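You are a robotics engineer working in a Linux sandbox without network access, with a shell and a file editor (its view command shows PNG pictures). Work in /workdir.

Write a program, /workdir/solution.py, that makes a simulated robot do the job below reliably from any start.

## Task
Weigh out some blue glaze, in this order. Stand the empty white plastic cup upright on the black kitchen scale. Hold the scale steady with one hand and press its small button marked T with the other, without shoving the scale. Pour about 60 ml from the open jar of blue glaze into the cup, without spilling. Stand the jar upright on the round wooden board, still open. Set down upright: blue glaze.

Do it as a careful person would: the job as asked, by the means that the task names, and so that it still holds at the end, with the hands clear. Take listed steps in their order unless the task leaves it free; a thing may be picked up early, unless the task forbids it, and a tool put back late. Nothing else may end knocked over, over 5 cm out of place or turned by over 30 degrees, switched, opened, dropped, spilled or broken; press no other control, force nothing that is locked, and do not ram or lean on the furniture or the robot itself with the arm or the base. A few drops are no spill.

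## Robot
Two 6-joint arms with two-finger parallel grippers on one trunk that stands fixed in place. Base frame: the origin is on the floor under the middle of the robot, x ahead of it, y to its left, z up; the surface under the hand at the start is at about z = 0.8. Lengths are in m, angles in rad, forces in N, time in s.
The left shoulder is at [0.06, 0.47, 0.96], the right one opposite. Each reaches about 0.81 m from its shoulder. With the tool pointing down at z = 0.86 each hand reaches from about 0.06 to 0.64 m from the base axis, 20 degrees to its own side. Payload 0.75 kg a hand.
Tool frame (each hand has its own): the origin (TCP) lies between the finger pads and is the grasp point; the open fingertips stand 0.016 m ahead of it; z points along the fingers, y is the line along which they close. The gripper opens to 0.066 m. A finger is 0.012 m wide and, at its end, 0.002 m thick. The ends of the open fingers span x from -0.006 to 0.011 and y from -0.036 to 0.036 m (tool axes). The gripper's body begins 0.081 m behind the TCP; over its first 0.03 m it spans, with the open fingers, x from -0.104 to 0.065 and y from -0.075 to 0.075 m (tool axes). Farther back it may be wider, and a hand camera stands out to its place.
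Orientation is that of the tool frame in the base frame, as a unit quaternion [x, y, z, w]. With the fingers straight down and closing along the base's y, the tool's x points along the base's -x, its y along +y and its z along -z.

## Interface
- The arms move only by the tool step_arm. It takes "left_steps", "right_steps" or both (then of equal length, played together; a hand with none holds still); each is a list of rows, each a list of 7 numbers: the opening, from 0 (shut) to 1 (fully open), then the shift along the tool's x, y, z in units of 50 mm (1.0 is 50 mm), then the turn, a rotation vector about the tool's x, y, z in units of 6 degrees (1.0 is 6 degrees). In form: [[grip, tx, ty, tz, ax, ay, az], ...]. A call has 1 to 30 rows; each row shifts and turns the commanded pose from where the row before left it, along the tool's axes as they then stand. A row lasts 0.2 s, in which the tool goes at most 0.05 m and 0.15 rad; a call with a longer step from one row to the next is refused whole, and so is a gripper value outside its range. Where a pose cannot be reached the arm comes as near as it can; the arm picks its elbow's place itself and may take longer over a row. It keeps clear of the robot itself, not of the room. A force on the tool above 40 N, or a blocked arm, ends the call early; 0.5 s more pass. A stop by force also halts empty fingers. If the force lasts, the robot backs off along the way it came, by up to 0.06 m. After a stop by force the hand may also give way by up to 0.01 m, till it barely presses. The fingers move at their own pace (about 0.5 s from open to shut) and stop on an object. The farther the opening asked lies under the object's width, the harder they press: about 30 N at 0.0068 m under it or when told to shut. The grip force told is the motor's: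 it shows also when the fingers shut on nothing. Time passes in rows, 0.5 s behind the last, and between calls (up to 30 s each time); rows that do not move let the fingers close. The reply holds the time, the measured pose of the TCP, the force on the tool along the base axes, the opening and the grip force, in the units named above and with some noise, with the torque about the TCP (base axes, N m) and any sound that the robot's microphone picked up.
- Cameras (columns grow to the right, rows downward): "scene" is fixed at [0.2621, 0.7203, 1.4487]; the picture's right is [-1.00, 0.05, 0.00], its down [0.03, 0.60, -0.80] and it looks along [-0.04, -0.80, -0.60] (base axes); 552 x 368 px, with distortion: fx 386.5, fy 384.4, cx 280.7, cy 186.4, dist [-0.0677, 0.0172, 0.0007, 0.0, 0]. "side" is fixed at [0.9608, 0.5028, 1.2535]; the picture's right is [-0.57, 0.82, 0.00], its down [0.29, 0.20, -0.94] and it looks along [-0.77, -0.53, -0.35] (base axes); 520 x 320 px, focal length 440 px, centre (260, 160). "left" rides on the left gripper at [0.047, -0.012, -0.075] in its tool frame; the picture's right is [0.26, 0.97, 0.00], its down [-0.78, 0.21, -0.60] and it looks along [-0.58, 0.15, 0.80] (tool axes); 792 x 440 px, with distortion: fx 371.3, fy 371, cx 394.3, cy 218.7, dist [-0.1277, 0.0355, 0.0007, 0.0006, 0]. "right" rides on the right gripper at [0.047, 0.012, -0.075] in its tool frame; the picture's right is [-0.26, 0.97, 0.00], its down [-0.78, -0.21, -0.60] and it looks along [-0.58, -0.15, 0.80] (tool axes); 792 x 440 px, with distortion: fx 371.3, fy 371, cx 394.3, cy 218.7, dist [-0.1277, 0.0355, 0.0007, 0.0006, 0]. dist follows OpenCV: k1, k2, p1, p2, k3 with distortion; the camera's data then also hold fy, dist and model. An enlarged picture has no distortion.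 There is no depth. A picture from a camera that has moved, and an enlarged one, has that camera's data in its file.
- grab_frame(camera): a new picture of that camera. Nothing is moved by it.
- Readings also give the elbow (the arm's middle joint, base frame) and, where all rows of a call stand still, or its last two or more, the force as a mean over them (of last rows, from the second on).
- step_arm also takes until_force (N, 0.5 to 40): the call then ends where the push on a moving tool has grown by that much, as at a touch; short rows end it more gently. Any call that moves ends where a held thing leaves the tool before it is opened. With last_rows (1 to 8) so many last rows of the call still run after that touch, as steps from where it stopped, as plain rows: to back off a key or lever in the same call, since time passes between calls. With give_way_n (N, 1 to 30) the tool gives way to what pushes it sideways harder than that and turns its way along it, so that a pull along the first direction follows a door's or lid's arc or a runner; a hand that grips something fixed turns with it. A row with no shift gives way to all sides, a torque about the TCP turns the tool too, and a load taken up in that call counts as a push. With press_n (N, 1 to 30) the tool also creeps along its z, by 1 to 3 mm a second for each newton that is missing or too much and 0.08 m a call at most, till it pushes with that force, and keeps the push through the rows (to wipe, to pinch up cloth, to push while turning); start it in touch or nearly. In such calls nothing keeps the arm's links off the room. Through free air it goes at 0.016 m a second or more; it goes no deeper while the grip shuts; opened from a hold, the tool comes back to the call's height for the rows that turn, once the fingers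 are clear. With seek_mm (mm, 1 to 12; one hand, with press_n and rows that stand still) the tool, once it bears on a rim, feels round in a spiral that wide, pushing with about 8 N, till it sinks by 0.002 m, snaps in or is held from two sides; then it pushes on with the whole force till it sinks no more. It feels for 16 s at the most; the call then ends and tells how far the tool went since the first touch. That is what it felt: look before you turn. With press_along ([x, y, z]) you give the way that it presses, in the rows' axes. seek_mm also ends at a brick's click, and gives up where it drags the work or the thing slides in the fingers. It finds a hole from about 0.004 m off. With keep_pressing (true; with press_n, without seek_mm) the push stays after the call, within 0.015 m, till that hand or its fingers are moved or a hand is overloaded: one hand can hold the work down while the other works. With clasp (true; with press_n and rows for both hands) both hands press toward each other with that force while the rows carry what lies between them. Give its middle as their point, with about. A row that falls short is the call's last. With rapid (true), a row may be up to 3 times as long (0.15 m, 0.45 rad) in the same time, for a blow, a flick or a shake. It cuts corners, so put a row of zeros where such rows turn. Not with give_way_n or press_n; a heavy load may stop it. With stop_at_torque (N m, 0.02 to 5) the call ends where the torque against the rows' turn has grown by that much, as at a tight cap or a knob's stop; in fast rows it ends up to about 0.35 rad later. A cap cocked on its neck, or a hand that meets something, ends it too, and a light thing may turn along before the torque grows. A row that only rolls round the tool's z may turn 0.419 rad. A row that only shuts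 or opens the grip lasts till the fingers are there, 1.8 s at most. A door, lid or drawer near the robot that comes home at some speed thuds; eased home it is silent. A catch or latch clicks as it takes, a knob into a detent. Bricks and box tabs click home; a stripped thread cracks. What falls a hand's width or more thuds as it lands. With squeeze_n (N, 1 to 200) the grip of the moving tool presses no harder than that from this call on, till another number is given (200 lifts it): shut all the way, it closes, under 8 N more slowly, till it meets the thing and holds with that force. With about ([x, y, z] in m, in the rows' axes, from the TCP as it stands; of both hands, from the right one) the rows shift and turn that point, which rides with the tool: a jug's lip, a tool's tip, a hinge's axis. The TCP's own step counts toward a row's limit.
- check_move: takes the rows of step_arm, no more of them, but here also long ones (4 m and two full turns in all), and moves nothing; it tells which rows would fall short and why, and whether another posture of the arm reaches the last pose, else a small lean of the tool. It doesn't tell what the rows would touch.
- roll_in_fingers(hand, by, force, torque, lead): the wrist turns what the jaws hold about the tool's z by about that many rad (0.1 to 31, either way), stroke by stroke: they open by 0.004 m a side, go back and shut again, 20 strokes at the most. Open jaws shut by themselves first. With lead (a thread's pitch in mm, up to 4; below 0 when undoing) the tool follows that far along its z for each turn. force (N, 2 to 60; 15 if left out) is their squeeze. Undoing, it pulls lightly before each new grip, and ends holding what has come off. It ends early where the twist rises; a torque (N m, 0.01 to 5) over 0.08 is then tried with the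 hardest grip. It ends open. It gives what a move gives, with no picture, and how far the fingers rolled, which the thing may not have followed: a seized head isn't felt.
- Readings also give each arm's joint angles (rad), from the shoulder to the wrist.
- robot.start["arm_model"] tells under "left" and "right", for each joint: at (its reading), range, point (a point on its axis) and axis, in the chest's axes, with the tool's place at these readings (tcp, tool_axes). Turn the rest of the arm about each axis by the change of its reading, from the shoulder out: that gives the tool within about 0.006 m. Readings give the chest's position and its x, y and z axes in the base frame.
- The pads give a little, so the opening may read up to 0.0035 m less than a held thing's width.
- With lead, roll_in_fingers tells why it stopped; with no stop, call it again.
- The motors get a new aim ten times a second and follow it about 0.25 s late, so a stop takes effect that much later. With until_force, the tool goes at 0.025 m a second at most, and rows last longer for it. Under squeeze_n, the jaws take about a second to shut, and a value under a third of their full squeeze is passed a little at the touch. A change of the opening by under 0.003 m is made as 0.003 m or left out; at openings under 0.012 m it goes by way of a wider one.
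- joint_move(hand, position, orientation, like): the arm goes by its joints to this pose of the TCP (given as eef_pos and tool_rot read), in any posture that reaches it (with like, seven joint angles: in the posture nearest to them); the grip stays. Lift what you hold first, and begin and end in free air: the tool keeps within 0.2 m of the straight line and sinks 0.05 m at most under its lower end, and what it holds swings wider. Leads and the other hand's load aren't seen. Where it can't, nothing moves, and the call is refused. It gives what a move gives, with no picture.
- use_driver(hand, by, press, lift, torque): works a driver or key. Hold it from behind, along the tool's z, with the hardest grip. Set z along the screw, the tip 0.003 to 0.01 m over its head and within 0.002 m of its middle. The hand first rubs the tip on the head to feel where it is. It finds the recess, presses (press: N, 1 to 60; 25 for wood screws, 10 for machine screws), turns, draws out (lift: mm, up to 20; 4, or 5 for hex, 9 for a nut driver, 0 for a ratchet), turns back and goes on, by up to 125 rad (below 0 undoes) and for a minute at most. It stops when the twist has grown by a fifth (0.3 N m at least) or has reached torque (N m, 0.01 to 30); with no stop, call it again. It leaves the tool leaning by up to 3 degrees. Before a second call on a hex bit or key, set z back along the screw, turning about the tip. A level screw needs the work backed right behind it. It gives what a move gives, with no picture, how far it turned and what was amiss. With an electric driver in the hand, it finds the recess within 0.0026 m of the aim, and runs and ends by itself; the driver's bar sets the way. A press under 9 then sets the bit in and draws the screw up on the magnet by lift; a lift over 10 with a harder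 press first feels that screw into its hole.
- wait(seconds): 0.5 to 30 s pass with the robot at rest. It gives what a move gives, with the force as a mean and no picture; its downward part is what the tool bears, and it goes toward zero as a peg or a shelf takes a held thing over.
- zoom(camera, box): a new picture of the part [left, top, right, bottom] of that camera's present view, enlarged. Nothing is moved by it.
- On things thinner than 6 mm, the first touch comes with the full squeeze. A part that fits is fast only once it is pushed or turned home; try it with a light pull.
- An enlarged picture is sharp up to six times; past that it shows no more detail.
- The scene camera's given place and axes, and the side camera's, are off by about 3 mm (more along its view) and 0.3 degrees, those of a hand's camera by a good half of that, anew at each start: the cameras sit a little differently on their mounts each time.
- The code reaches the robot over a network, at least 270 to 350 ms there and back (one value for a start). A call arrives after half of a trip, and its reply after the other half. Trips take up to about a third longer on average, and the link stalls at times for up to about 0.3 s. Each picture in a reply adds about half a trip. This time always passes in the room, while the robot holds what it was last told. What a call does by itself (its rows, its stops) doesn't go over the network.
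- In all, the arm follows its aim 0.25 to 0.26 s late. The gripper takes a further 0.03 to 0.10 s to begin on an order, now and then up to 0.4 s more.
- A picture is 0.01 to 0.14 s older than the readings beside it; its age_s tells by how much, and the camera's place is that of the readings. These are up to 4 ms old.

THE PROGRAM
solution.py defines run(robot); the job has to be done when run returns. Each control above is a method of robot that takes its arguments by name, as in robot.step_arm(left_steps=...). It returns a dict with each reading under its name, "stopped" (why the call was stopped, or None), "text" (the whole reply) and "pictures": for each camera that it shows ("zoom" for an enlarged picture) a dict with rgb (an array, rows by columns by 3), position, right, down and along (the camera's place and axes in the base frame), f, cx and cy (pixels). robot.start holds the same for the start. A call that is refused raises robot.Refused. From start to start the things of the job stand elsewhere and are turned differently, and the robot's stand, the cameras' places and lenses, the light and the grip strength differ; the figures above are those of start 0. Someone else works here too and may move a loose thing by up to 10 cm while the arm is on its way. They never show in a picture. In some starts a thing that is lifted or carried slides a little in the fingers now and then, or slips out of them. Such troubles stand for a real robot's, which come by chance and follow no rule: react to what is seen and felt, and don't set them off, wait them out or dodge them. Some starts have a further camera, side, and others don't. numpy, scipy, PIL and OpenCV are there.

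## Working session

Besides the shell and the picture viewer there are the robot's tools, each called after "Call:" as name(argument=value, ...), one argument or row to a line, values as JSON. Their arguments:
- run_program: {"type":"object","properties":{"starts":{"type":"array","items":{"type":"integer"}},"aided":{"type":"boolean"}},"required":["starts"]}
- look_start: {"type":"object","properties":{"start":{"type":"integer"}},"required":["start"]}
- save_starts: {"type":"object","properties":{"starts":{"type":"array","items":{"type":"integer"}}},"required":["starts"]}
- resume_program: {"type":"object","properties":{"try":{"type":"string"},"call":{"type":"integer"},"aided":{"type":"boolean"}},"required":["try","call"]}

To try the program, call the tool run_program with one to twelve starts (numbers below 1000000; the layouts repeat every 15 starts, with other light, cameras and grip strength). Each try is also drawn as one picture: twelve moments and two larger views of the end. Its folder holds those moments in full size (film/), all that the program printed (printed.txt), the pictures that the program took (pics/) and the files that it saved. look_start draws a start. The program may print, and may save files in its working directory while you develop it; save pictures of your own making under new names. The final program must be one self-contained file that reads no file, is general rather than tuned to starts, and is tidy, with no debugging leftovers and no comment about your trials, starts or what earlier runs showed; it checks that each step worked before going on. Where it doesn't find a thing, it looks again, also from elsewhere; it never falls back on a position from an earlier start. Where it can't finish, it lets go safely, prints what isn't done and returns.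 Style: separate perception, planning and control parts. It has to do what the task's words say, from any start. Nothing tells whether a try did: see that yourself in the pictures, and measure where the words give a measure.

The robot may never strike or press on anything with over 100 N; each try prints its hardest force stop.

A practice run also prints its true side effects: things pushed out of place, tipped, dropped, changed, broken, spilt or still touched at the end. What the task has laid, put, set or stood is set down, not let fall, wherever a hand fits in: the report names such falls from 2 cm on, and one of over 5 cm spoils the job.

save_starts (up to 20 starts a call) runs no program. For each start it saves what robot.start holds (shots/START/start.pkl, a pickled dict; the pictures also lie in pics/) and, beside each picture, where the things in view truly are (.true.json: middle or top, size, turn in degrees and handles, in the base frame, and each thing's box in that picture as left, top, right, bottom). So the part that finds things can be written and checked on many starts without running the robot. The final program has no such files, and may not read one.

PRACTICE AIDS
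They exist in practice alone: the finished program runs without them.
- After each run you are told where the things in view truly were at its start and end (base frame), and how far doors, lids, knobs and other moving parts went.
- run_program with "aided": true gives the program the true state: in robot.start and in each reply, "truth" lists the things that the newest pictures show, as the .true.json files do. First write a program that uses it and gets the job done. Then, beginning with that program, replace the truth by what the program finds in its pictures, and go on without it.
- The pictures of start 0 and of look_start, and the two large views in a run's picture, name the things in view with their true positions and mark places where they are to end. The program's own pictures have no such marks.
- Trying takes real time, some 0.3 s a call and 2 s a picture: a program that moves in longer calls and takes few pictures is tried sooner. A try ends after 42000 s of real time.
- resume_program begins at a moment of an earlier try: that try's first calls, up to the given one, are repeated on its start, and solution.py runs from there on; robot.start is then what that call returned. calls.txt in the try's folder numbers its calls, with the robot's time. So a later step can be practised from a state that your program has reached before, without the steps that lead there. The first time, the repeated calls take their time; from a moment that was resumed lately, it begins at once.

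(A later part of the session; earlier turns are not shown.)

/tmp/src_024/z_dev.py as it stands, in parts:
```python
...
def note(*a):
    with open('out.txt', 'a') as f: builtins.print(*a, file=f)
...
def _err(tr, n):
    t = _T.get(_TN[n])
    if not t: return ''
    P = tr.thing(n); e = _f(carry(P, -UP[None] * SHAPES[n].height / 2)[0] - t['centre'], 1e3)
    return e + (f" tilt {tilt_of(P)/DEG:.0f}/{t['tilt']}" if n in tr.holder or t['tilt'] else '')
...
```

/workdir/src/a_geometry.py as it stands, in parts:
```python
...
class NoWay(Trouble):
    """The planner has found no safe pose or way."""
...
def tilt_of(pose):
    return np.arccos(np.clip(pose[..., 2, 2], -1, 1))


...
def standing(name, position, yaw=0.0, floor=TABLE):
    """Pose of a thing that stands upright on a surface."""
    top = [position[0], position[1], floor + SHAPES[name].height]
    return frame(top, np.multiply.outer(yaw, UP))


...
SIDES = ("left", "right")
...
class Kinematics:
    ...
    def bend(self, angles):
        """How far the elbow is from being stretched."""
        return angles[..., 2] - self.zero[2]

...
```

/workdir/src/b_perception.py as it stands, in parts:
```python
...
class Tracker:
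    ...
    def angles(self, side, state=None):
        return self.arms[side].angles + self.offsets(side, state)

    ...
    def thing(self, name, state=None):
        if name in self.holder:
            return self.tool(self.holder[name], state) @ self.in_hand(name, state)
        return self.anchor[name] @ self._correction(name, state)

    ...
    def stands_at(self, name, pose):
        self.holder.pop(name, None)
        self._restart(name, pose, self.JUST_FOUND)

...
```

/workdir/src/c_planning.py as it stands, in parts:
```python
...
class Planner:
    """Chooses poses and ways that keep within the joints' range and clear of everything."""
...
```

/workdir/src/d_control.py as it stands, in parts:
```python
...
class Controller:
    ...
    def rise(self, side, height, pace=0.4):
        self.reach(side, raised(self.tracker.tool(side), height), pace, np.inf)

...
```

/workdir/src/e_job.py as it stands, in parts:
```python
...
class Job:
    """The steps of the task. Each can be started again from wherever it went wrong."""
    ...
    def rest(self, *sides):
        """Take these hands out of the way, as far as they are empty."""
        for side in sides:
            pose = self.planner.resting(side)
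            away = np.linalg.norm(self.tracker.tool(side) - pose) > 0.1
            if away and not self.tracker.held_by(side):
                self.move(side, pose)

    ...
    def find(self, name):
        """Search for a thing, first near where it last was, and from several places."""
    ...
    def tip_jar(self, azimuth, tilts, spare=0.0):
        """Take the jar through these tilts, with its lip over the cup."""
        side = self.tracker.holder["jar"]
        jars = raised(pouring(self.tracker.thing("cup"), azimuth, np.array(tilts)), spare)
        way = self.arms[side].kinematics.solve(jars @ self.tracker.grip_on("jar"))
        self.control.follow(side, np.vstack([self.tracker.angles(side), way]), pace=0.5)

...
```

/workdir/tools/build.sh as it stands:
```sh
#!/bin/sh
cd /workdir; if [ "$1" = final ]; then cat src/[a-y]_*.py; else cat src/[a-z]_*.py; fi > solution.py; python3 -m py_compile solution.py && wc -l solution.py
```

Call:
run_program(
  starts=[123459,1509,2300,3401,4502,5603,6704,7805],
  aided=true,
)

```text
start 123459: the program ran to its end; ended at 370 s after 209 calls; force stops 0; side effects: none; picture: runs/026_start123459/film.png
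truly, at the start (base frame, m): mixing cup middle [0.305, 0.233, 0.838], turned -141.0 degrees; scale pan top [0.358, 0.05, 0.818], turned -90.0 degrees; scale middle [0.34, 0.05, 0.809], turned -90.0 degrees; scale tare button middle [0.254, -0.005, 0.819], slid to -0.0 (shut 0.0, open 0.002); blue glaze jar middle [0.241, -0.123, 0.841], turned 116.0 degrees; wooden bat middle [0.325, -0.31, 0.804], turned -90.0 degrees; large ball of soft clay middle [0.55, 0.11, 0.834]; wooden rib middle [0.53, 0.272, 0.803], turned -20.0 degrees; rolling pin middle [0.485, -0.29, 0.828], turned -90.0 degrees; clay board middle [0.555, 0.05, 0.806], turned -88.0 degrees; small ball of soft clay middle [0.56, -0.005, 0.831]; cordless drill middle [0.558, 0.449, 0.893], turned 10.0 degrees; drill trigger middle [0.587, 0.454, 0.915], slid to -0.0 (shut 0.0, open 0.008); drill clutch ring middle [0.613, 0.458, 0.958], turned to 320.4 degrees (shut 0.0, open 320.0); cut-out clay disc middle [0.58, -0.28, 0.809], turned -90.0 degrees
truly, at the end (base frame, m): mixing cup middle [0.356, 0.049, 0.856], turned -123.0 degrees; scale pan top [0.358, 0.05, 0.818], turned -90.0 degrees; scale middle [0.34, 0.05, 0.809], turned -90.0 degrees; scale tare button middle [0.254, -0.005, 0.819], slid to -0.0 (shut 0.0, open 0.002); blue glaze jar middle [0.327, -0.307, 0.849], turned 165.0 degrees; wooden bat middle [0.325, -0.31, 0.804], turned -90.0 degrees; blue glaze jar lid middle [0.3, -0.51, 0.807], turned -90.0 degrees; rolling pin middle [0.485, -0.29, 0.828], turned -90.0 degrees; cordless drill middle [0.558, 0.449, 0.893], turned 10.0 degrees; drill trigger middle [0.587, 0.454, 0.915], slid to -0.0 (shut 0.0, open 0.008); drill clutch ring middle [0.613, 0.458, 0.958], turned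 to 320.4 degrees (shut 0.0, open 320.0); wooden rib middle [0.53, 0.272, 0.803], turned -20.0 degrees; bisque test tile middle [0.47, -0.57, 0.804], turned -90.0 degrees; drill chuck with its bit middle [0.65, 0.465, 0.958], turned to 0.0 degrees (shut 0.0, open 90.0); cut-out clay disc middle [0.58, -0.28, 0.809], turned -90.0 degrees
truly, parts that move: scale tare button slides from 0 (shut) to 2 (open) mm: -0 at the start, -0 to 1.1 on the way, -0 at the end; drill trigger slides from 0 (shut) to 8 (open) mm: -0 at the start, -0 to -0 on the way, -0 at the end; drill clutch ring turns from 0 (shut) to 320 (open) degrees: 320.4 at the start, 320.4 to 320.4 on the way, 320.4 at the end; drill chuck with its bit turns from 0 (shut) to 90 (open) degrees: 0 at the start, 0 to 0 on the way, 0 at the end; drill direction selector slides from -4 (shut) to 4 (open) mm: 4 at the start, 4 to 4 on the way, 4 at the end; wheel speed dial turns from 0 (shut) to 240 (open) degrees: 0 at the start, 0 to 0 on the way, 0 at the end
Setback: the right arm fell short (stopped in row 6 (right hand): the held thing left the tool; the commanded pose is now the measured one).
Done: the scale shows 60 g of glaze.

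start 1509: the program ran to its end; ended at 393 s after 213 calls; force stops 0; side effects: none; picture: runs/026_start1509/film.png
truly, at the start (base frame, m): mixing cup middle [0.305, 0.233, 0.838], turned -141.0 degrees; scale pan top [0.358, 0.05, 0.818], turned -90.0 degrees; scale middle [0.34, 0.05, 0.809], turned -90.0 degrees; scale tare button middle [0.254, -0.005, 0.819], slid to -0.0 (shut 0.0, open 0.002); blue glaze jar middle [0.241, -0.123, 0.841], turned 116.0 degrees; wooden bat middle [0.325, -0.31, 0.804], turned -90.0 degrees; rolling pin middle [0.485, -0.29, 0.828], turned -90.0 degrees; large ball of soft clay middle [0.55, 0.11, 0.834]; small ball of soft clay middle [0.56, -0.005, 0.831]; wooden rib middle [0.53, 0.272, 0.803], turned -20.0 degrees; clay board middle [0.555, 0.05, 0.806], turned -88.0 degrees; cut-out clay disc middle [0.58, -0.28, 0.809], turned -90.0 degrees
truly, at the end (base frame, m): mixing cup middle [0.357, 0.048, 0.856], turned -129.0 degrees; scale pan top [0.358, 0.05, 0.818], turned -90.0 degrees; scale middle [0.34, 0.05, 0.809], turned -90.0 degrees; scale tare button middle [0.254, -0.005, 0.819], slid to -0.0 (shut 0.0, open 0.002); blue glaze jar middle [0.329, -0.308, 0.849], turned 47.0 degrees; wooden bat middle [0.325, -0.31, 0.804], turned -90.0 degrees; blue glaze jar lid middle [0.3, -0.51, 0.807], turned -90.0 degrees; rolling pin middle [0.485, -0.29, 0.828], turned -90.0 degrees; cordless drill middle [0.558, 0.449, 0.893], turned 10.0 degrees; drill clutch ring middle [0.613, 0.458, 0.958], turned to 320.4 degrees (shut 0.0, open 320.0); wooden rib middle [0.53, 0.272, 0.803], turned -20.0 degrees; bisque test tile middle [0.47, -0.57, 0.804], turned -90.0 degrees; cut-out clay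 disc middle [0.58, -0.28, 0.809], turned -90.0 degrees; stirring stick middle [0.25, -0.71, 0.802], turned -92.0 degrees
truly, parts that move: scale tare button slides from 0 (shut) to 2 (open) mm: -0 at the start, -0 to 1.8 on the way, -0 at the end; drill clutch ring turns from 0 (shut) to 320 (open) degrees: 320.4 at the start, 320.4 to 320.4 on the way, 320.4 at the end; drill direction selector slides from -4 (shut) to 4 (open) mm: 4 at the start, 4 to 4 on the way, 4 at the end; drill trigger slides from 0 (shut) to 8 (open) mm: -0 at the start, -0 to -0 on the way, -0 at the end; drill chuck with its bit turns from 0 (shut) to 90 (open) degrees: 0 at the start, 0 to 0 on the way, 0 at the end
Done: the scale shows 58 g of glaze.

start 2300: the program ran to its end; ended at 376 s after 195 calls; force stops 0; side effects: none; picture: runs/026_start2300/film.png
truly, at the start (base frame, m): mixing cup middle [0.288, 0.227, 0.838], turned 9.0 degrees; scale pan top [0.33, 0.018, 0.818], turned 66.0 degrees; scale middle [0.346, 0.011, 0.809], turned 66.0 degrees; scale tare button middle [0.447, 0.027, 0.819], slid to -0.0 (shut 0.0, open 0.002); blue glaze jar middle [0.438, -0.181, 0.841], turned 72.0 degrees; wooden bat middle [0.359, -0.38, 0.804], turned -83.0 degrees; rolling pin middle [0.535, -0.34, 0.828], turned -90.0 degrees; small ball of soft clay middle [0.61, -0.055, 0.831]; large ball of soft clay middle [0.6, 0.06, 0.834]; wooden rib middle [0.58, 0.222, 0.803], turned -20.0 degrees; clay board middle [0.605, 0.0, 0.806], turned -88.0 degrees; cut-out clay disc middle [0.63, -0.33, 0.809], turned -90.0 degrees
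truly, at the end (base frame, m): mixing cup middle [0.334, 0.016, 0.856], turned 32.0 degrees; scale pan top [0.33, 0.018, 0.818], turned 66.0 degrees; scale middle [0.346, 0.011, 0.809], turned 66.0 degrees; scale tare button middle [0.447, 0.027, 0.819], slid to -0.0 (shut 0.0, open 0.002); blue glaze jar middle [0.363, -0.385, 0.849], turned 115.0 degrees; wooden bat middle [0.359, -0.38, 0.804], turned -83.0 degrees; blue glaze jar lid middle [0.35, -0.56, 0.807], turned -90.0 degrees; rolling pin middle [0.535, -0.34, 0.828], turned -90.0 degrees; cordless drill middle [0.608, 0.399, 0.893], turned 10.0 degrees
truly, parts that move: scale tare button slides from 0 (shut) to 2 (open) mm: -0 at the start, -0 to 1.6 on the way, -0 at the end; drill direction selector slides from -4 (shut) to 4 (open) mm: 4 at the start, 4 to 4 on the way, 4 at the end; drill trigger slides from 0 (shut) to 8 (open) mm: -0 at the start, -0 to -0 on the way, -0 at the end; wheel speed dial turns from 0 (shut) to 240 (open) degrees: 0 at the start, 0 to 0 on the way, 0 at the end; drill clutch ring turns from 0 (shut) to 320 (open) degrees: 320.4 at the start, 320.4 to 320.4 on the way, 320.4 at the end; turntable platter turns from 0 (shut) to 90 (open) degrees: -0 at the start, -0 to -0 on the way, -0 at the end
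Done: the scale shows 60 g of glaze.

start 3401: the program ran to its end; ended at 354 s after 202 calls; force stops 0; side effects: none; picture: runs/026_start3401/film.png
truly, at the start (base frame, m): mixing cup middle [0.362, 0.224, 0.838], turned -32.0 degrees; scale pan top [0.376, -0.005, 0.818], turned -84.0 degrees; scale middle [0.358, -0.007, 0.809], turned -84.0 degrees; scale tare button middle [0.279, -0.071, 0.819], slid to -0.0 (shut 0.0, open 0.002); blue glaze jar middle [0.437, -0.178, 0.841], turned -52.0 degrees; wooden bat middle [0.367, -0.385, 0.804], turned 86.0 degrees; large ball of soft clay middle [0.6, 0.06, 0.834]; wooden rib middle [0.58, 0.222, 0.803], turned -20.0 degrees; small ball of soft clay middle [0.61, -0.055, 0.831]; clay board middle [0.605, 0.0, 0.806], turned -88.0 degrees
truly, at the end (base frame, m): mixing cup middle [0.377, -0.009, 0.856], turned -5.0 degrees; scale pan top [0.376, -0.005, 0.818], turned -84.0 degrees; scale middle [0.358, -0.007, 0.809], turned -84.0 degrees; scale tare button middle [0.279, -0.071, 0.819], slid to -0.0 (shut 0.0, open 0.002); blue glaze jar middle [0.369, -0.386, 0.849], turned -117.0 degrees; wooden bat middle [0.367, -0.385, 0.804], turned 86.0 degrees; blue glaze jar lid middle [0.35, -0.56, 0.807], turned -90.0 degrees; rolling pin middle [0.535, -0.34, 0.828], turned -90.0 degrees; cordless drill middle [0.608, 0.399, 0.893], turned 10.0 degrees; water bowl middle [0.37, 0.68, 0.831], turned -90.0 degrees; drill trigger middle [0.637, 0.404, 0.915], slid to -0.0 (shut 0.0, open 0.008); drill clutch ring middle [0.663, 0.408, 0.958], turned to 320.4 degrees (shut 0.0, open 320.0)
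truly, parts that move: scale tare button slides from 0 (shut) to 2 (open) mm: -0 at the start, -0 to 1.1 on the way, -0 at the end; drill trigger slides from 0 (shut) to 8 (open) mm: -0 at the start, -0 to -0 on the way, -0 at the end; drill clutch ring turns from 0 (shut) to 320 (open) degrees: 320.4 at the start, 320.4 to 320.4 on the way, 320.4 at the end; drill chuck with its bit turns from 0 (shut) to 90 (open) degrees: 0 at the start, 0 to 0 on the way, 0 at the end; drill direction selector slides from -4 (shut) to 4 (open) mm: 4 at the start, 4 to 4 on the way, 4 at the end; wheel speed dial turns from 0 (shut) to 240 (open) degrees: 0 at the start, 0 to 0 on the way, 0 at the end
Done: the scale shows 59 g of glaze.

start 4502: the program ran to its end; ended at 382 s after 207 calls; force stops 0; side effects: none; picture: runs/026_start4502/film.png
truly, at the start (base frame, m): mixing cup middle [0.297, 0.18, 0.838], turned -114.0 degrees; scale pan top [0.391, -0.032, 0.818], turned -91.0 degrees; scale middle [0.373, -0.032, 0.809], turned -91.0 degrees; scale tare button middle [0.286, -0.085, 0.819], slid to -0.0 (shut 0.0, open 0.002); blue glaze jar middle [0.304, -0.183, 0.841], turned 85.0 degrees; wooden bat middle [0.375, -0.36, 0.804], turned -90.0 degrees; rolling pin middle [0.535, -0.34, 0.828], turned -90.0 degrees; large ball of soft clay middle [0.6, 0.06, 0.834]; small ball of soft clay middle [0.61, -0.055, 0.831]; clay board middle [0.605, 0.0, 0.806], turned -88.0 degrees; wooden rib middle [0.58, 0.222, 0.803], turned -20.0 degrees; cut-out clay disc middle [0.63, -0.33, 0.809], turned -90.0 degrees
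truly, at the end (base frame, m): mixing cup middle [0.389, -0.029, 0.856], turned -177.0 degrees; scale pan top [0.391, -0.032, 0.818], turned -91.0 degrees; scale middle [0.373, -0.032, 0.809], turned -91.0 degrees; scale tare button middle [0.286, -0.085, 0.819], slid to -0.0 (shut 0.0, open 0.002); blue glaze jar middle [0.375, -0.36, 0.849], turned 29.0 degrees; wooden bat middle [0.375, -0.36, 0.804], turned -90.0 degrees; blue glaze jar lid middle [0.35, -0.56, 0.807], turned -90.0 degrees; rolling pin middle [0.535, -0.34, 0.828], turned -90.0 degrees; cordless drill middle [0.608, 0.399, 0.893], turned 10.0 degrees; water bowl middle [0.37, 0.68, 0.831], turned -90.0 degrees
truly, parts that move: scale tare button slides from 0 (shut) to 2 (open) mm: -0 at the start, -0 to 1.9 on the way, -0 at the end; drill trigger slides from 0 (shut) to 8 (open) mm: -0 at the start, -0 to -0 on the way, -0 at the end; drill direction selector slides from -4 (shut) to 4 (open) mm: 4 at the start, 4 to 4 on the way, 4 at the end; drill clutch ring turns from 0 (shut) to 320 (open) degrees: 320.4 at the start, 320.4 to 320.4 on the way, 320.4 at the end; wheel speed dial turns from 0 (shut) to 240 (open) degrees: 0 at the start, 0 to 0 on the way, 0 at the end
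Done: the scale shows 59 g of glaze.

start 5603: the program ran to its end; ended at 343 s after 194 calls; force stops 0; side effects: none; picture: runs/026_start5603/film.png
truly, at the start (base frame, m): mixing cup middle [0.326, 0.206, 0.838], turned -89.0 degrees; scale pan top [0.287, -0.025, 0.818], turned 177.0 degrees; scale middle [0.288, -0.007, 0.809], turned 177.0 degrees; scale tare button middle [0.237, 0.081, 0.819], slid to -0.0 (shut 0.0, open 0.002); blue glaze jar middle [0.388, -0.212, 0.841], turned -30.0 degrees; wooden bat middle [0.325, -0.41, 0.804], turned -90.0 degrees; large ball of soft clay middle [0.55, 0.01, 0.834]; wooden rib middle [0.53, 0.173, 0.803], turned -20.0 degrees; clay board middle [0.555, -0.05, 0.806], turned -88.0 degrees; rolling pin middle [0.485, -0.39, 0.828], turned -90.0 degrees; small ball of soft clay middle [0.56, -0.105, 0.831]; cordless drill middle [0.558, 0.349, 0.893], turned 10.0 degrees
truly, at the end (base frame, m): mixing cup middle [0.287, -0.025, 0.856], turned -76.0 degrees; scale pan top [0.287, -0.025, 0.818], turned 177.0 degrees; scale middle [0.288, -0.007, 0.809], turned 177.0 degrees; scale tare button middle [0.237, 0.081, 0.819], slid to -0.0 (shut 0.0, open 0.002); blue glaze jar middle [0.325, -0.407, 0.849], turned -85.0 degrees; wooden bat middle [0.325, -0.41, 0.804], turned -90.0 degrees; rolling pin middle [0.485, -0.39, 0.828], turned -90.0 degrees; blue glaze jar lid middle [0.3, -0.61, 0.807], turned -90.0 degrees; cordless drill middle [0.558, 0.349, 0.893], turned 10.0 degrees; cut-out clay disc middle [0.58, -0.38, 0.809], turned -90.0 degrees; wooden rib middle [0.53, 0.173, 0.803], turned -20.0 degrees; scrap dish middle [0.6, -0.38, 0.818], turned -90.0 degrees
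truly, parts that move: scale tare button slides from 0 (shut) to 2 (open) mm: -0 at the start, -0 to 1.6 on the way, -0 at the end
Done: the scale shows 60 g of glaze.

start 6704: the program ran to its end; ended at 360 s after 204 calls; force stops 0; side effects: none; picture: runs/026_start6704/film.png
truly, at the start (base frame, m): mixing cup middle [0.365, 0.198, 0.838], turned -80.0 degrees; scale pan top [0.358, 0.0, 0.818], turned -90.0 degrees; scale middle [0.34, 0.0, 0.809], turned -90.0 degrees; scale tare button middle [0.254, -0.055, 0.819], slid to -0.0 (shut 0.0, open 0.002); blue glaze jar middle [0.332, -0.146, 0.841], turned -72.0 degrees; wooden bat middle [0.325, -0.36, 0.804], turned -90.0 degrees; rolling pin middle [0.485, -0.34, 0.828], turned -90.0 degrees; small ball of soft clay middle [0.56, -0.055, 0.831]; large ball of soft clay middle [0.55, 0.06, 0.834]; wooden rib middle [0.53, 0.223, 0.803], turned -20.0 degrees; clay board middle [0.555, 0.0, 0.806], turned -88.0 degrees; cut-out clay disc middle [0.58, -0.33, 0.809], turned -90.0 degrees; cut-out clay disc middle [0.6, -0.31, 0.809], turned -90.0 degrees; scrap dish middle [0.6, -0.33, 0.818], turned -90.0 degrees; cut-out clay disc middle [0.6, -0.35, 0.809], turned -90.0 degrees; cut-out clay disc middle [0.62, -0.33, 0.809], turned -90.0 degrees
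truly, at the end (base frame, m): mixing cup middle [0.36, 0.0, 0.856], turned -127.0 degrees; scale pan top [0.358, 0.0, 0.818], turned -90.0 degrees; scale middle [0.34, 0.0, 0.809], turned -90.0 degrees; scale tare button middle [0.254, -0.055, 0.819], slid to -0.0 (shut 0.0, open 0.002); blue glaze jar middle [0.326, -0.361, 0.849], turned -1.0 degrees; wooden bat middle [0.325, -0.36, 0.804], turned -90.0 degrees; blue glaze jar lid middle [0.3, -0.56, 0.807], turned -90.0 degrees; rolling pin middle [0.485, -0.34, 0.828], turned -90.0 degrees; drill direction selector middle [0.568, 0.405, 0.932], slid to 0.004 (shut -0.004, open 0.004); cordless drill middle [0.558, 0.399, 0.893], turned 10.0 degrees; drill clutch ring middle [0.613, 0.409, 0.958], turned to 320.4 degrees (shut 0.0, open 320.0); wooden rib middle [0.53, 0.223, 0.803], turned -20.0 degrees; drill chuck with its bit middle [0.65, 0.415, 0.958], turned to 0.0 degrees (shut 0.0, open 90.0); cut-out clay disc middle [0.58, -0.33, 0.809], turned -90.0 degrees; bisque test tile middle [0.47, -0.62, 0.804], turned -90.0 degrees; scrap dish middle [0.6, -0.33, 0.818], turned -90.0 degrees
truly, parts that move: scale tare button slides from 0 (shut) to 2 (open) mm: -0 at the start, -0 to 1.7 on the way, -0 at the end; drill direction selector slides from -4 (shut) to 4 (open) mm: 4 at the start, 4 to 4 on the way, 4 at the end; drill clutch ring turns from 0 (shut) to 320 (open) degrees: 320.4 at the start, 320.4 to 320.4 on the way, 320.4 at the end; drill chuck with its bit turns from 0 (shut) to 90 (open) degrees: 0 at the start, 0 to 0 on the way, 0 at the end; drill trigger slides from 0 (shut) to 8 (open) mm: -0 at the start, -0 to -0 on the way, -0 at the end; wheel speed dial turns from 0 (shut)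 to 240 (open) degrees: 0 at the start, 0 to 0 on the way, 0 at the end
Done: the scale shows 61 g of glaze.

start 7805: the program ran to its end; ended at 367 s after 198 calls; force stops 0; side effects: none; picture: runs/026_start7805/film.png
truly, at the start (base frame, m): mixing cup middle [0.288, 0.227, 0.838], turned 9.0 degrees; scale pan top [0.33, 0.018, 0.818], turned 66.0 degrees; scale middle [0.346, 0.011, 0.809], turned 66.0 degrees; scale tare button middle [0.447, 0.027, 0.819], slid to -0.0 (shut 0.0, open 0.002); blue glaze jar middle [0.438, -0.181, 0.841], turned 72.0 degrees; wooden bat middle [0.359, -0.38, 0.804], turned -83.0 degrees; small ball of soft clay middle [0.61, -0.055, 0.831]; large ball of soft clay middle [0.6, 0.06, 0.834]; wooden rib middle [0.58, 0.223, 0.803], turned -20.0 degrees; rolling pin middle [0.535, -0.34, 0.828], turned -90.0 degrees; clay board middle [0.605, 0.0, 0.806], turned -88.0 degrees
truly, at the end (base frame, m): mixing cup middle [0.329, 0.017, 0.856], turned 31.0 degrees; scale pan top [0.33, 0.018, 0.818], turned 66.0 degrees; scale middle [0.346, 0.011, 0.809], turned 66.0 degrees; scale tare button middle [0.447, 0.027, 0.819], slid to -0.0 (shut 0.0, open 0.002); blue glaze jar middle [0.358, -0.379, 0.849], turned 25.0 degrees; wooden bat middle [0.359, -0.38, 0.804], turned -83.0 degrees; blue glaze jar lid middle [0.35, -0.56, 0.807], turned -90.0 degrees; rolling pin middle [0.535, -0.34, 0.828], turned -90.0 degrees
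truly, parts that move: scale tare button slides from 0 (shut) to 2 (open) mm: -0 at the start, -0 to 1.2 on the way, -0 at the end; drill direction selector slides from -4 (shut) to 4 (open) mm: 4 at the start, 4 to 4 on the way, 4 at the end; drill trigger slides from 0 (shut) to 8 (open) mm: -0 at the start, -0 to -0 on the way, -0 at the end; wheel speed dial turns from 0 (shut) to 240 (open) degrees: 0 at the start, 0 to 0 on the way, 0 at the end; drill clutch ring turns from 0 (shut) to 320 (open) degrees: 320.4 at the start, 320.4 to 320.4 on the way, 320.4 at the end
Done: the scale shows 58 g of glaze.
```

```bash
cd /workdir; wc -l src/*.py solution.py; python3 tools/summ.py 026 | cut -c1-220
```

```text
   315 src/a_geometry.py
   614 src/b_perception.py
   260 src/c_planning.py
   127 src/d_control.py
   377 src/e_job.py
    85 src/z_dev.py
  1778 solution.py
  3556 total
026_start123459 54.7:11 58.3:35 61.7:51 63.2:60 1.1:60 | lip 7.0 tilterr 6.0
     left True off (0.4 -0.9 1.4) 6.1 5.5 4.3 10.6 12.9
     left True off (-0.2 -1.7 1.7) -0.5 6.1 7.0 7.7 12.9 17.0
     right True off (2.1 -0.8 -1.3) 5.9 4.7 5.7 6.6 c 6.7
     right True off (0.8 2.3 0.8) 0.5 5.4 5.2 7.6 11.0 12.4
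        TEXT ['stopped in row 6 (right hand): the held thing left the tool; the commanded pose is now the measured one']
     ## Setback: the right arm fell short (stopped in row 6 (right hand): the held thing left the tool; the commanded pose is now the measured one).
026_start1509 53.9:5 57.5:30 61.1:48 62.9:58 0.8:58 | lip 7.0 tilterr 1.0
     left True off (1.4 -3.0 3.8) -3.2 4.2 5.3 6.8 6.1 7.9 13.9
     left True off (0.9 -0.3 -0.6) 6.8 7.0 5.8 7.1 6.7 13.2 14.8
     right True off (-1.7 0.0 -1.7) -5.2 5.1 5.5 7.0 c 8.9
     right True off (1.4 1.3 -2.5) 5.3 5.6 4.4 5.5 5.7 9.0 15.1
026_start2300 54.4:9 58.0:32 61.9:50 63.4:59 0.1:60 | lip 7.0 tilterr 2.0
     left True off (1.2 -1.3 3.5) 5.2 5.8 6.4 10.2 12.7
     right True off (0.9 0.3 -1.4) 5.6 5.2 6.0 6.2 5.3 11.0 14.8
     left True off (1.3 0.3 -3.2) 4.9 5.8 5.6 6.3 5.9 6.6 c 7.4
     right True off (-0.6 -0.6 2.3) -3.0 4.8 6.6 10.8
026_start3401 54.6:7 58.3:31 61.8:48 63.7:58 0.3:59 | lip 7.0 tilterr 3.0
     left True off (0.8 -0.3 2.4) 5.2 4.4 6.8 6.5 12.2
     left True off (0.9 -0.2 0.4) 5.8 5.5 6.7 6.8 8.7 13.2
     right True off (-0.3 0.5 -1.6) 6.4 6.6 6.1 6.9 5.8 c 8.8
     right True off (1.9 0.7 0.6) 6.6 6.5 7.2 6.4 11.5 16.3
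026_start4502 54.7:11 58.6:34 62.2:52 63.2:59 0.5:59 | lip 7.0 tilterr 4.0
     left True off (1.7 -1.0 2.8) 4.0 8.3 7.2 8.9 11.8 13.8 19.8
     left True off (2.1 -0.9 1.3) 4.5 5.9 6.1 6.9 9.9 12.5 15.8
     right True off (1.6 -0.3 -2.5) 5.0 5.6 5.1 6.4 6.4 c 7.9
     right True off (0.8 1.8 -1.1) -8.3 5.3 5.5 6.2 7.5 10.6 12.3
026_start5603 53.8:6 57.1:28 60.5:51 62.3:59 0.3:60 | lip 6.0 tilterr 2.0
     left True off (2.4 0.1 3.0) 6.6 6.3 12.0 12.8
     left True off (-1.8 1.1 -0.9) 5.1 5.3 5.6 7.7 8.5 10.6 14.5
     right True off (-0.0 0.3 -2.4) -4.2 4.7 6.8 c 6.9
     right True off (0.9 2.5 -1.2) 2.2 5.0 5.8 7.8 10.7 16.4
026_start6704 55.7:11 59.2:36 62.6:54 63.6:62 0.4:61 | lip 7.0 tilterr 2.0
     left True off (2.7 1.6 1.5) -7.1 5.1 8.6 10.5 10.8 13.7
     left True off (0.7 -1.3 0.9) 5.9 7.0 6.1 6.5 11.4 12.4 15.7
     right True off (0.9 -1.1 -3.3) 7.0 7.6 6.3 6.5 8.0 c 10.2
     right True off (2.5 0.9 0.4) 7.4 7.0 6.5 6.0 12.9 18.4
026_start7805 53.9:5 57.4:30 60.8:47 62.8:58 0.3:58 | lip 7.0 tilterr 1.0
     left True off (1.7 -1.3 3.2) 5.8 6.5 6.7 12.4 14.7
     right True off (0.5 0.2 1.2) 5.6 6.3 5.0 5.8 12.0 15.8
     left True off (0.6 0.2 -1.9) 5.0 5.8 5.1 6.7 c 7.0
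     right True off (2.3 2.0 0.3) 6.3 7.0 4.9 6.8 12.0 17.3
```

```bash
cd /workdir; n=$(grep -n "left the tool" runs/026_start123459/out.txt | head -1 | cut -d: -f1); sed -n "$((n-12)),$((n+28))p" runs/026_start123459/out.txt | cut -c1-200; echo; head -24 runs/026_start123459/out.txt | cut -c1-200
```

```text
[102 t=206.3] move left (240 360 1080) lean 0 err (-1 0 2) q (-34 -28 112 7 94 2)
[103 t=206.3] observe sceneZ jar 0.80(-3 -5 0)
[103 t=206.3] grasp ('jar', 'board', True) right grip (120 124 -32) cpu 1.1
[104 t=210.3] grip right 0.03 -> 0.0299
[105 t=213.9] move right (256 -153 952) lean 22 err (-1 1 0) q (69 3 111 -23 61 49)
[106 t=213.9] observe right scale 0.82(-3 -3 -1) board 0.90(-3 -6 0) jar 0.70(-4 -5 0)
[107 t=216.8] reach right (256 -152 918) lean 22 err (0.3 0.9 1.0) F 6.0 other 0.6 gap 0.0299
[108 t=216.8] observe right board 0.91(-3 -5 0) jar 0.70(-4 -5 0)
[109 t=219.5] reach right (256 -152 882) lean 22 err (0.5 -1.1 0.8) F 4.9 other 0.8 gap 0.0299
[110 t=219.5] observe right board 0.92(-3 -5 0) jar 0.55(-4 -5 0)
[111 t=223.4] grip right 0 -> 0.0048
[112 t=224.9] grip right 0 -> 0.0048
   TEXT ['stopped in row 6 (right hand): the held thing left the tool; the commanded pose is now the measured one']
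## Setback: the right arm fell short (stopped in row 6 (right hand): the held thing left the tool; the commanded pose is now the measured one).
[114 t=229.0] grip right 0.03 -> 0.0299
[115 t=231.2] reach right (255 -154 970) lean 21 err (-1.0 2.7 -2.4) F -8.6 other -2.3 gap 0.0299
[116 t=231.2] observe sceneZ scale 0.86(-4 -3 -1)
[117 t=231.2] observe sceneZ cup 0.88(-3 -3 -0)
[117 t=231.2] place_cup =========== (2.6 -0.7 0.3 -7.1 1.5 1.4) (-0.1 -0.8 0.9 -0.5 0.4 -1.2)
[118 t=236.0] move right (240 -360 1080) lean 0 err (-2 0 2) q (31 -28 112 1 95 -2)
[119 t=236.0] observe sceneZ jar 0.73(-3 -5 1)
[119 t=236.0] grasp ('jar', 'board', True) right grip (120 124 -32) cpu 1.1
[119 t=236.0] grip right 0.03 -> 0.0299
[120 t=241.2] move right (269 -177 952) lean 21 err (-1 0 -4) q (66 0 115 -23 59 46)
[121 t=241.2] observe right board 0.91(-4 -4 0) jar 0.74(-4 -5 0)
[122 t=243.8] reach right (268 -177 918) lean 21 err (0.6 1.1 0.3) F 6.3 other -0.4 gap 0.0299
[123 t=243.8] observe right board 0.91(-4 -5 0) jar 0.71(-4 -5 0)
[126 t=248.7] reach right (268 -177 882) lean 21 err (-0.0 0.8 -0.3) F -1.3 other 0.0 gap 0.0299
[127 t=248.7] observe right board 0.85(-4 -5 0) jar 0.66(-3 -4 0)
[128 t=252.2] grip right 0 -> 0.0041
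[129 t=253.3] grip right 0 -> 0.0041
[130 t=255.3] reach right (267 -177 912) lean 21 err (0.5 -0.4 -0.3) F -12.2 other -0.2 gap 0.0037
[131 t=255.3] observe sceneZ jar 0.59(-6 -4 -1) tilt 4/5
[132 t=255.3] observe sceneZ scale 0.85(-4 -3 -1)
[133 t=255.3] observe sceneZ cup 0.84(-4 -2 0)
[133 t=255.3] pour az 150
[133 t=255.3] viewpoint 
[134 t=262.0] move left (354 256 1025) lean 39 err (-1 -1 -3) q (-21 11 93 -27 94 68)
[135 t=263.4] grip left 0.066 -> 0.066
[136 t=263.4] observe leftZ scale 0.66(-4 -3 -1)
[136 t=263.4] grams left 0

[1 t=0.0] guesses scene scale (338 44 818) (338 44 818) (562 12 818) (554 60 818) (562 12 818) (554 60 818) (298 -316 818) cpu 7.0
[2 t=0.0] observe sceneZ scale 0.74(-6 -1 -0)
[3 t=0.0] guesses scene board (322 -316 808) (306 60 808)
[4 t=0.0] observe sceneZ board 0.78(-6 -3 0)
[5 t=0.0] guesses scene cup (400 -4 893) (300 235 875) (370 31 893) (340 56 893) (374 -393 883) cpu 3.0
[6 t=0.0] observe sceneZ cup! 0.23(81 -222 18)
[7 t=0.0] observe sceneZ cup 0.50(-5 3 -0)
[8 t=0.0] observe sceneZ cup! 0.29(64 -200 17)
[9 t=0.0] observe sceneZ cup! 0.23(48 -191 17)
[10 t=0.0] observe sceneZ cup! 0.17(68 -626 7)
[11 t=0.0] guesses scene jar (235 -125 883) (360 -505 883) cpu 4.2
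[12 t=0.0] observe sceneZ jar 0.77(-5 -2 1)
[13 t=25.9] move right (240 -360 1080) lean 0 err (-1 -2 0) q (31 -29 113 0 95 -4)
[13 t=25.9] viewpoint 
[14 t=28.8] move left (321 76 1026) lean 37 err (0 -1 -1) q (-43 29 62 -36 100 -46)
[14 t=28.8] grip left 0.066 -> 0.066
[15 t=28.8] observe left scale 0.93(-5 -2 -0) board 0.83(-5 -5 0) jar 0.76(-6 -3 1) cpu 1.4
[15 t=28.8] viewpoint 
[17 t=43.1] move left (318 67 1027) lean 43 err (-1 -2 -2) q (-77 16 87 52 69 97)
[17 t=43.1] grip left 0.066 -> 0.066
[18 t=43.1] observe left scale 0.93(-5 -3 -0) board 0.83(-5 -6 0)
[18 t=43.1] viewpoint 
[19 t=47.1] move left (283 226 1040) lean 52 err (-2 -0 -1) q (-70 -27 135 61 42 63)
[19 t=47.1] grip left 0.066 -> 0.066
```

```bash
cd /workdir; cp src/z_dev.py /tmp/z_dev_plain.py; cat >> src/z_dev.py <<'E'
# ---- fault injection
NO_SIDE = True
_F = dict(false=1, locate=1, pour=3)
_cal = Job.calibrate
def _cal2(s, side):
    if _F['false']: _F['false'] = 0; s.tracker.stands_at('scale', standing('scale', [0.45, 0.33], 0.5)); note('## injected false scale')
    _cal(s, side)
Job.calibrate = _cal2
_loc = Job.locate
def _loc2(s, *names):
    if _F['locate']: _F['locate'] = 0; note('## injected false confirmation'); return
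    _loc(s, *names)
Job.locate = _loc2
_pp = Planner.pour
def _pp2(s):
    if _F['pour']: _F['pour'] -= 1; raise NoWay('injected no way')
    return _pp(s)
Planner.pour = _pp2
def _rj(s, az):
    s.tip_jar(az, np.linspace(tilt_of(s.tracker.thing("jar")), 0, 16)[1:], spare=0.015)
    s.control.rise(s.tracker.holder['jar'], 0.10); note('## bend', s.arms[s.tracker.holder['jar']].kinematics.bend(s.tracker.angles(s.tracker.holder['jar'])))
Job.right_jar = _rj
_fin = Job.finish
def _fin2(s):
    s.rest(*SIDES); s.find('cup'); note('## refound cup', _err(s.tracker, 'cup')); _fin(s)
Job.finish = _fin2
E
tools/build.sh
```

```text
1804 solution.py
```

Call:
run_program(
  starts=[1524,1513,1510],
  aided=true,
)

```text
start 1524: the program ran to its end; ended at 468 s after 262 calls; force stops 0; side effects: none; picture: runs/027_start1524/film.png
truly, at the start (base frame, m): mixing cup middle [0.305, 0.233, 0.838], turned -141.0 degrees; scale pan top [0.358, 0.05, 0.818], turned -90.0 degrees; scale middle [0.34, 0.05, 0.809], turned -90.0 degrees; scale tare button middle [0.254, -0.005, 0.819], slid to -0.0 (shut 0.0, open 0.002); blue glaze jar middle [0.241, -0.123, 0.841], turned 116.0 degrees; wooden bat middle [0.325, -0.31, 0.804], turned -90.0 degrees; rolling pin middle [0.485, -0.29, 0.828], turned -90.0 degrees; large ball of soft clay middle [0.55, 0.11, 0.834]; small ball of soft clay middle [0.56, -0.005, 0.831]; clay board middle [0.555, 0.05, 0.806], turned -88.0 degrees; wooden rib middle [0.53, 0.272, 0.803], turned -20.0 degrees; cut-out clay disc middle [0.58, -0.28, 0.809], turned -90.0 degrees
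truly, at the end (base frame, m): mixing cup middle [0.363, 0.046, 0.856], turned -123.0 degrees; scale pan top [0.358, 0.05, 0.818], turned -90.0 degrees; scale middle [0.34, 0.05, 0.809], turned -90.0 degrees; scale tare button middle [0.254, -0.005, 0.819], slid to -0.0 (shut 0.0, open 0.002); blue glaze jar middle [0.327, -0.311, 0.849], turned -17.0 degrees; wooden bat middle [0.325, -0.31, 0.804], turned -90.0 degrees; blue glaze jar lid middle [0.3, -0.51, 0.807], turned -90.0 degrees; rolling pin middle [0.485, -0.29, 0.828], turned -90.0 degrees; cordless drill middle [0.558, 0.449, 0.893], turned 10.0 degrees; wooden rib middle [0.53, 0.272, 0.803], turned -20.0 degrees; bisque test tile middle [0.47, -0.57, 0.804], turned -90.0 degrees; cut-out clay disc middle [0.58, -0.28, 0.809], turned -90.0 degrees; stirring stick middle [0.25, -0.71, 0.802], turned -92.0 degrees
truly, parts that move: scale tare button slides from 0 (shut) to 2 (open) mm: -0 at the start, -0 to 2 on the way, -0 at the end; drill clutch ring turns from 0 (shut) to 320 (open) degrees: 320.4 at the start, 320.4 to 320.4 on the way, 320.4 at the end; drill chuck with its bit turns from 0 (shut) to 90 (open) degrees: 0 at the start, 0 to 0 on the way, 0 at the end; wheel speed dial turns from 0 (shut) to 240 (open) degrees: 0 at the start, 0 to 0 on the way, 0 at the end; drill direction selector slides from -4 (shut) to 4 (open) mm: 4 at the start, 4 to 4 on the way, 4 at the end; drill trigger slides from 0 (shut) to 8 (open) mm: -0 at the start, -0 to -0 on the way, -0 at the end
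Setback: injected no way.
Setback: injected no way.
Setback: injected no way.
Done: the scale shows 60 g of glaze.

start 1513: the program ran to its end; ended at 447 s after 253 calls; force stops 0; side effects: none; picture: runs/027_start1513/film.png
truly, at the start (base frame, m): mixing cup middle [0.325, 0.293, 0.838], turned 37.0 degrees; scale pan top [0.33, 0.04, 0.818], turned -82.0 degrees; scale middle [0.312, 0.038, 0.809], turned -82.0 degrees; scale tare button middle [0.234, -0.028, 0.819], slid to -0.0 (shut 0.0, open 0.002); blue glaze jar middle [0.374, -0.136, 0.841], turned 173.0 degrees; wooden bat middle [0.325, -0.31, 0.804], turned -90.0 degrees; large ball of soft clay middle [0.55, 0.11, 0.834]; wooden rib middle [0.53, 0.273, 0.803], turned -20.0 degrees; small ball of soft clay middle [0.56, -0.005, 0.831]; clay board middle [0.555, 0.05, 0.806], turned -88.0 degrees; rolling pin middle [0.485, -0.29, 0.828], turned -90.0 degrees; cordless drill middle [0.558, 0.449, 0.893], turned 10.0 degrees; drill trigger middle [0.587, 0.454, 0.915], slid to -0.0 (shut 0.0, open 0.008); drill clutch ring middle [0.613, 0.459, 0.958], turned to 320.4 degrees (shut 0.0, open 320.0)
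truly, at the end (base frame, m): mixing cup middle [0.335, 0.036, 0.856], turned 45.0 degrees; scale pan top [0.33, 0.04, 0.818], turned -82.0 degrees; scale middle [0.312, 0.038, 0.809], turned -82.0 degrees; scale tare button middle [0.234, -0.028, 0.819], slid to -0.0 (shut 0.0, open 0.002); blue glaze jar middle [0.325, -0.31, 0.849], turned 106.0 degrees; wooden bat middle [0.325, -0.31, 0.804], turned -90.0 degrees; blue glaze jar lid middle [0.3, -0.51, 0.807], turned -90.0 degrees; rolling pin middle [0.485, -0.29, 0.828], turned -90.0 degrees; cordless drill middle [0.558, 0.449, 0.893], turned 10.0 degrees; drill trigger middle [0.587, 0.454, 0.915], slid to -0.0 (shut 0.0, open 0.008); drill clutch ring middle [0.613, 0.459, 0.958], turned to 320.4 degrees (shut 0.0, open 320.0); wooden rib middle [0.53, 0.273, 0.803], turned -20.0 degrees; bisque test tile middle [0.47, -0.57, 0.804], turned -90.0 degrees; stirring stick middle [0.25, -0.71, 0.802], turned -92.0 degrees; drill chuck with its bit middle [0.65, 0.465, 0.958], turned to 0.0 degrees (shut 0.0, open 90.0)
truly, parts that move: scale tare button slides from 0 (shut) to 2 (open) mm: -0 at the start, -0 to 2 on the way, -0 at the end; drill trigger slides from 0 (shut) to 8 (open) mm: -0 at the start, -0 to -0 on the way, -0 at the end; drill clutch ring turns from 0 (shut) to 320 (open) degrees: 320.4 at the start, 320.4 to 320.4 on the way, 320.4 at the end; drill chuck with its bit turns from 0 (shut) to 90 (open) degrees: 0 at the start, 0 to 0 on the way, 0 at the end; wheel speed dial turns from 0 (shut) to 240 (open) degrees: 0 at the start, 0 to 0 on the way, 0 at the end; drill direction selector slides from -4 (shut) to 4 (open) mm: 4 at the start, 4 to 4 on the way, 4 at the end
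Setback: injected no way.
Setback: injected no way.
Setback: injected no way.
Done: the scale shows 60 g of glaze.

start 1510: the program ran to its end; ended at 448 s after 263 calls; force stops 0; side effects: none; picture: runs/027_start1510/film.png
truly, at the start (base frame, m): mixing cup middle [0.342, 0.152, 0.838], turned 54.0 degrees; scale pan top [0.332, -0.063, 0.818], turned -170.0 degrees; scale middle [0.329, -0.045, 0.809], turned -170.0 degrees; scale tare button middle [0.259, 0.03, 0.819], slid to -0.0 (shut 0.0, open 0.002); blue glaze jar middle [0.294, -0.239, 0.841], turned 85.0 degrees; wooden bat middle [0.336, -0.421, 0.804], turned 179.0 degrees; large ball of soft clay middle [0.6, 0.01, 0.834]; rolling pin middle [0.535, -0.39, 0.828], turned -90.0 degrees; small ball of soft clay middle [0.61, -0.105, 0.831]; wooden rib middle [0.58, 0.173, 0.803], turned -20.0 degrees; clay board middle [0.605, -0.05, 0.806], turned -88.0 degrees
truly, at the end (base frame, m): mixing cup middle [0.33, -0.066, 0.856], turned -11.0 degrees; scale pan top [0.332, -0.063, 0.818], turned -170.0 degrees; scale middle [0.329, -0.045, 0.809], turned -170.0 degrees; scale tare button middle [0.259, 0.03, 0.819], slid to -0.0 (shut 0.0, open 0.002); blue glaze jar middle [0.335, -0.425, 0.849], turned 91.0 degrees; wooden bat middle [0.336, -0.421, 0.804], turned 179.0 degrees; blue glaze jar lid middle [0.35, -0.61, 0.807], turned -90.0 degrees; rolling pin middle [0.535, -0.39, 0.828], turned -90.0 degrees
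truly, parts that move: scale tare button slides from 0 (shut) to 2 (open) mm: -0 at the start, -0 to 1.4 on the way, -0 at the end; drill clutch ring turns from 0 (shut) to 320 (open) degrees: 320.4 at the start, 320.4 to 320.4 on the way, 320.4 at the end; drill chuck with its bit turns from 0 (shut) to 90 (open) degrees: 0 at the start, 0 to 0 on the way, 0 at the end; wheel speed dial turns from 0 (shut) to 240 (open) degrees: 0 at the start, 0 to 0 on the way, 0 at the end; drill trigger slides from 0 (shut) to 8 (open) mm: -0 at the start, -0 to -0 on the way, -0 at the end
Setback: the cup is no longer seen where it was.
Setback: injected no way.
Setback: injected no way.
Setback: injected no way.
Done: the scale shows 60 g of glaze.
```

```bash
cd /workdir; cp src/z_dev.py /tmp/z_dev_faults.py; cp /tmp/z_dev_plain.py src/z_dev.py; python3 tools/summ.py 027 | grep -v "True off" | cut -c1-200; sed -n '/injected false scale/,+22p' runs/027_start1524/out.txt | cut -c1-170; echo; grep -B8 -A14 "no longer seen" runs/027_start1510/out.txt | cut -c1-190
```

```text
027_start1510 56.0:13 59.7:38 62.9:54 63.8:60 0.7:60 | lip 7.0 tilterr 7.0
     ## injected false scale
     ## injected false confirmation
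     ## Setback: the cup is no longer seen where it was.
     ## Setback: injected no way.
     ## Setback: injected no way.
     ## Setback: injected no way.
     ## bend 0.2893411898710428
     ## refound cup (-3 -2 -0)
027_start1513 54.4:6 57.6:29 61.3:47 63.3:59 0.5:60 | lip 6.0 tilterr 2.0
     ## injected false scale
     ## injected false confirmation
     ## Setback: injected no way.
     ## Setback: injected no way.
     ## Setback: injected no way.
     ## bend 0.30930334078571586
     ## refound cup (7 2 -0)
027_start1524 55.2:12 58.9:35 62.4:52 63.7:60 0.4:60 | lip 6.0 tilterr 8.0
     ## injected false scale
     ## injected false confirmation
     ## Setback: injected no way.
     ## Setback: injected no way.
     ## Setback: injected no way.
     ## bend 0.2976538438921778
     ## refound cup (1 -0 -0)
## injected false scale
[10 t=17.7] move right (240 -360 1080) lean 0 err (-1 -0 -1) q (31 -28 113 0 95 -3)
[10 t=17.7] viewpoint 
[11 t=23.6] move left (441 286 1105) lean 32 err (1 0 -6) q (-17 -4 93 -21 67 -113)
[12 t=24.7] grip left 0.066 -> 0.0659
[13 t=24.7] observe left scale! 0.01(110 280 0)
## injected false confirmation
[13 t=24.7] viewpoint 
[14 t=28.1] move left (382 272 1009) lean 43 err (-0 0 3) q (-35 -19 129 16 27 -150)
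[14 t=28.1] grip left 0.066 -> 0.0659
[15 t=28.1] observe left scale! -0.01(110 280 0)
[17 t=37.7] move left (240 360 1080) lean 0 err (0 2 1) q (-31 -28 113 0 95 3)
[17 t=37.7] viewpoint 
[18 t=41.0] move right (353 -163 1105) lean 33 err (0 0 -2) q (31 9 77 34 92 31)
[19 t=42.0] grip right 0.066 -> 0.0659
[20 t=42.0] guesses right scale (362 60 818) (338 60 818) (338 60 818) (362 60 818) (554 20 818) (362 84 818) (362 84 818) (554 20 818) cpu 4.0
[21 t=42.0] observe rightZ scale 0.87(19 9 -0)
[22 t=50.5] move right (240 -360 1080) lean 0 err (0 -0 1) q (32 -28 113 1 96 -4)
[22 t=50.5] viewpoint 
[24 t=59.6] move left (342 77 1027) lean 43 err (0 -1 0) q (-70 15 87 44 70 101)
[24 t=59.6] grip left 0.066 -> 0.0659
[25 t=59.6] observe left scale 0.92(9 3 -0)
[25 t=59.6] viewpoint 

[47 t=118.7] observe sceneZ cup 0.77(-2 1 -0)
[47 t=118.7] grasp ('cup', 'scale', False) left grip (124 124 7)
[48 t=121.5] grip left 0.03 -> 0.03
[49 t=125.1] move left (301 149 943) lean 6 err (-2 -2 1) q (-56 10 100 5 67 30)
[50 t=125.1] observe left scale 0.86(-2 -1 -0) cup! 0.01(-53 -16 -0)
[51 t=125.1] observe sceneZ cup! -0.12(-53 -16 -0)
[52 t=125.1] observe left scale 0.87(-2 -1 -0) cup! 0.02(-53 -16 -0)
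[53 t=125.1] observe sceneZ cup! -0.10(-53 -16 -0)
## Setback: the cup is no longer seen where it was.
[54 t=129.8] reach left (299 146 970) lean 6 err (-0.1 -1.2 -2.9) F -9.0 other -2.5 gap 0.03
[55 t=129.8] observe sceneZ scale 0.89(-2 -1 -0)
[56 t=129.8] observe sceneZ cup! -0.10(-53 -16 -0)
[57 t=129.8] observe left scale 0.87(-2 -1 -0) cup! -0.00(-53 -16 -0)
[58 t=129.8] observe sceneZ cup! -0.12(-53 -16 -0)
[59 t=129.8] observe left scale 0.85(-2 -1 -0) cup! 0.00(-53 -16 -0)
[60 t=129.8] guesses scene cup (390 168 875) (335 113 875) (352 33 893) cpu 1.2
[61 t=129.8] observe sceneZ cup 0.71(-2 2 -0)
[62 t=139.9] move left (240 360 1080) lean 0 err (-2 -1 3) q (-31 -28 112 -2 95 2)
[63 t=139.9] observe sceneZ cup 0.72(-2 2 -0)
[63 t=139.9] grasp ('cup', 'scale', False) left grip (124 124 7)
[63 t=139.9] grip left 0.03 -> 0.03
[64 t=144.8] move left (353 166 943) lean 6 err (1 -1 1) q (-48 13 95 5 67 37)
[65 t=144.8] observe left scale 0.80(-3 -1 -1) cup 0.74(-2 1 -0)
```

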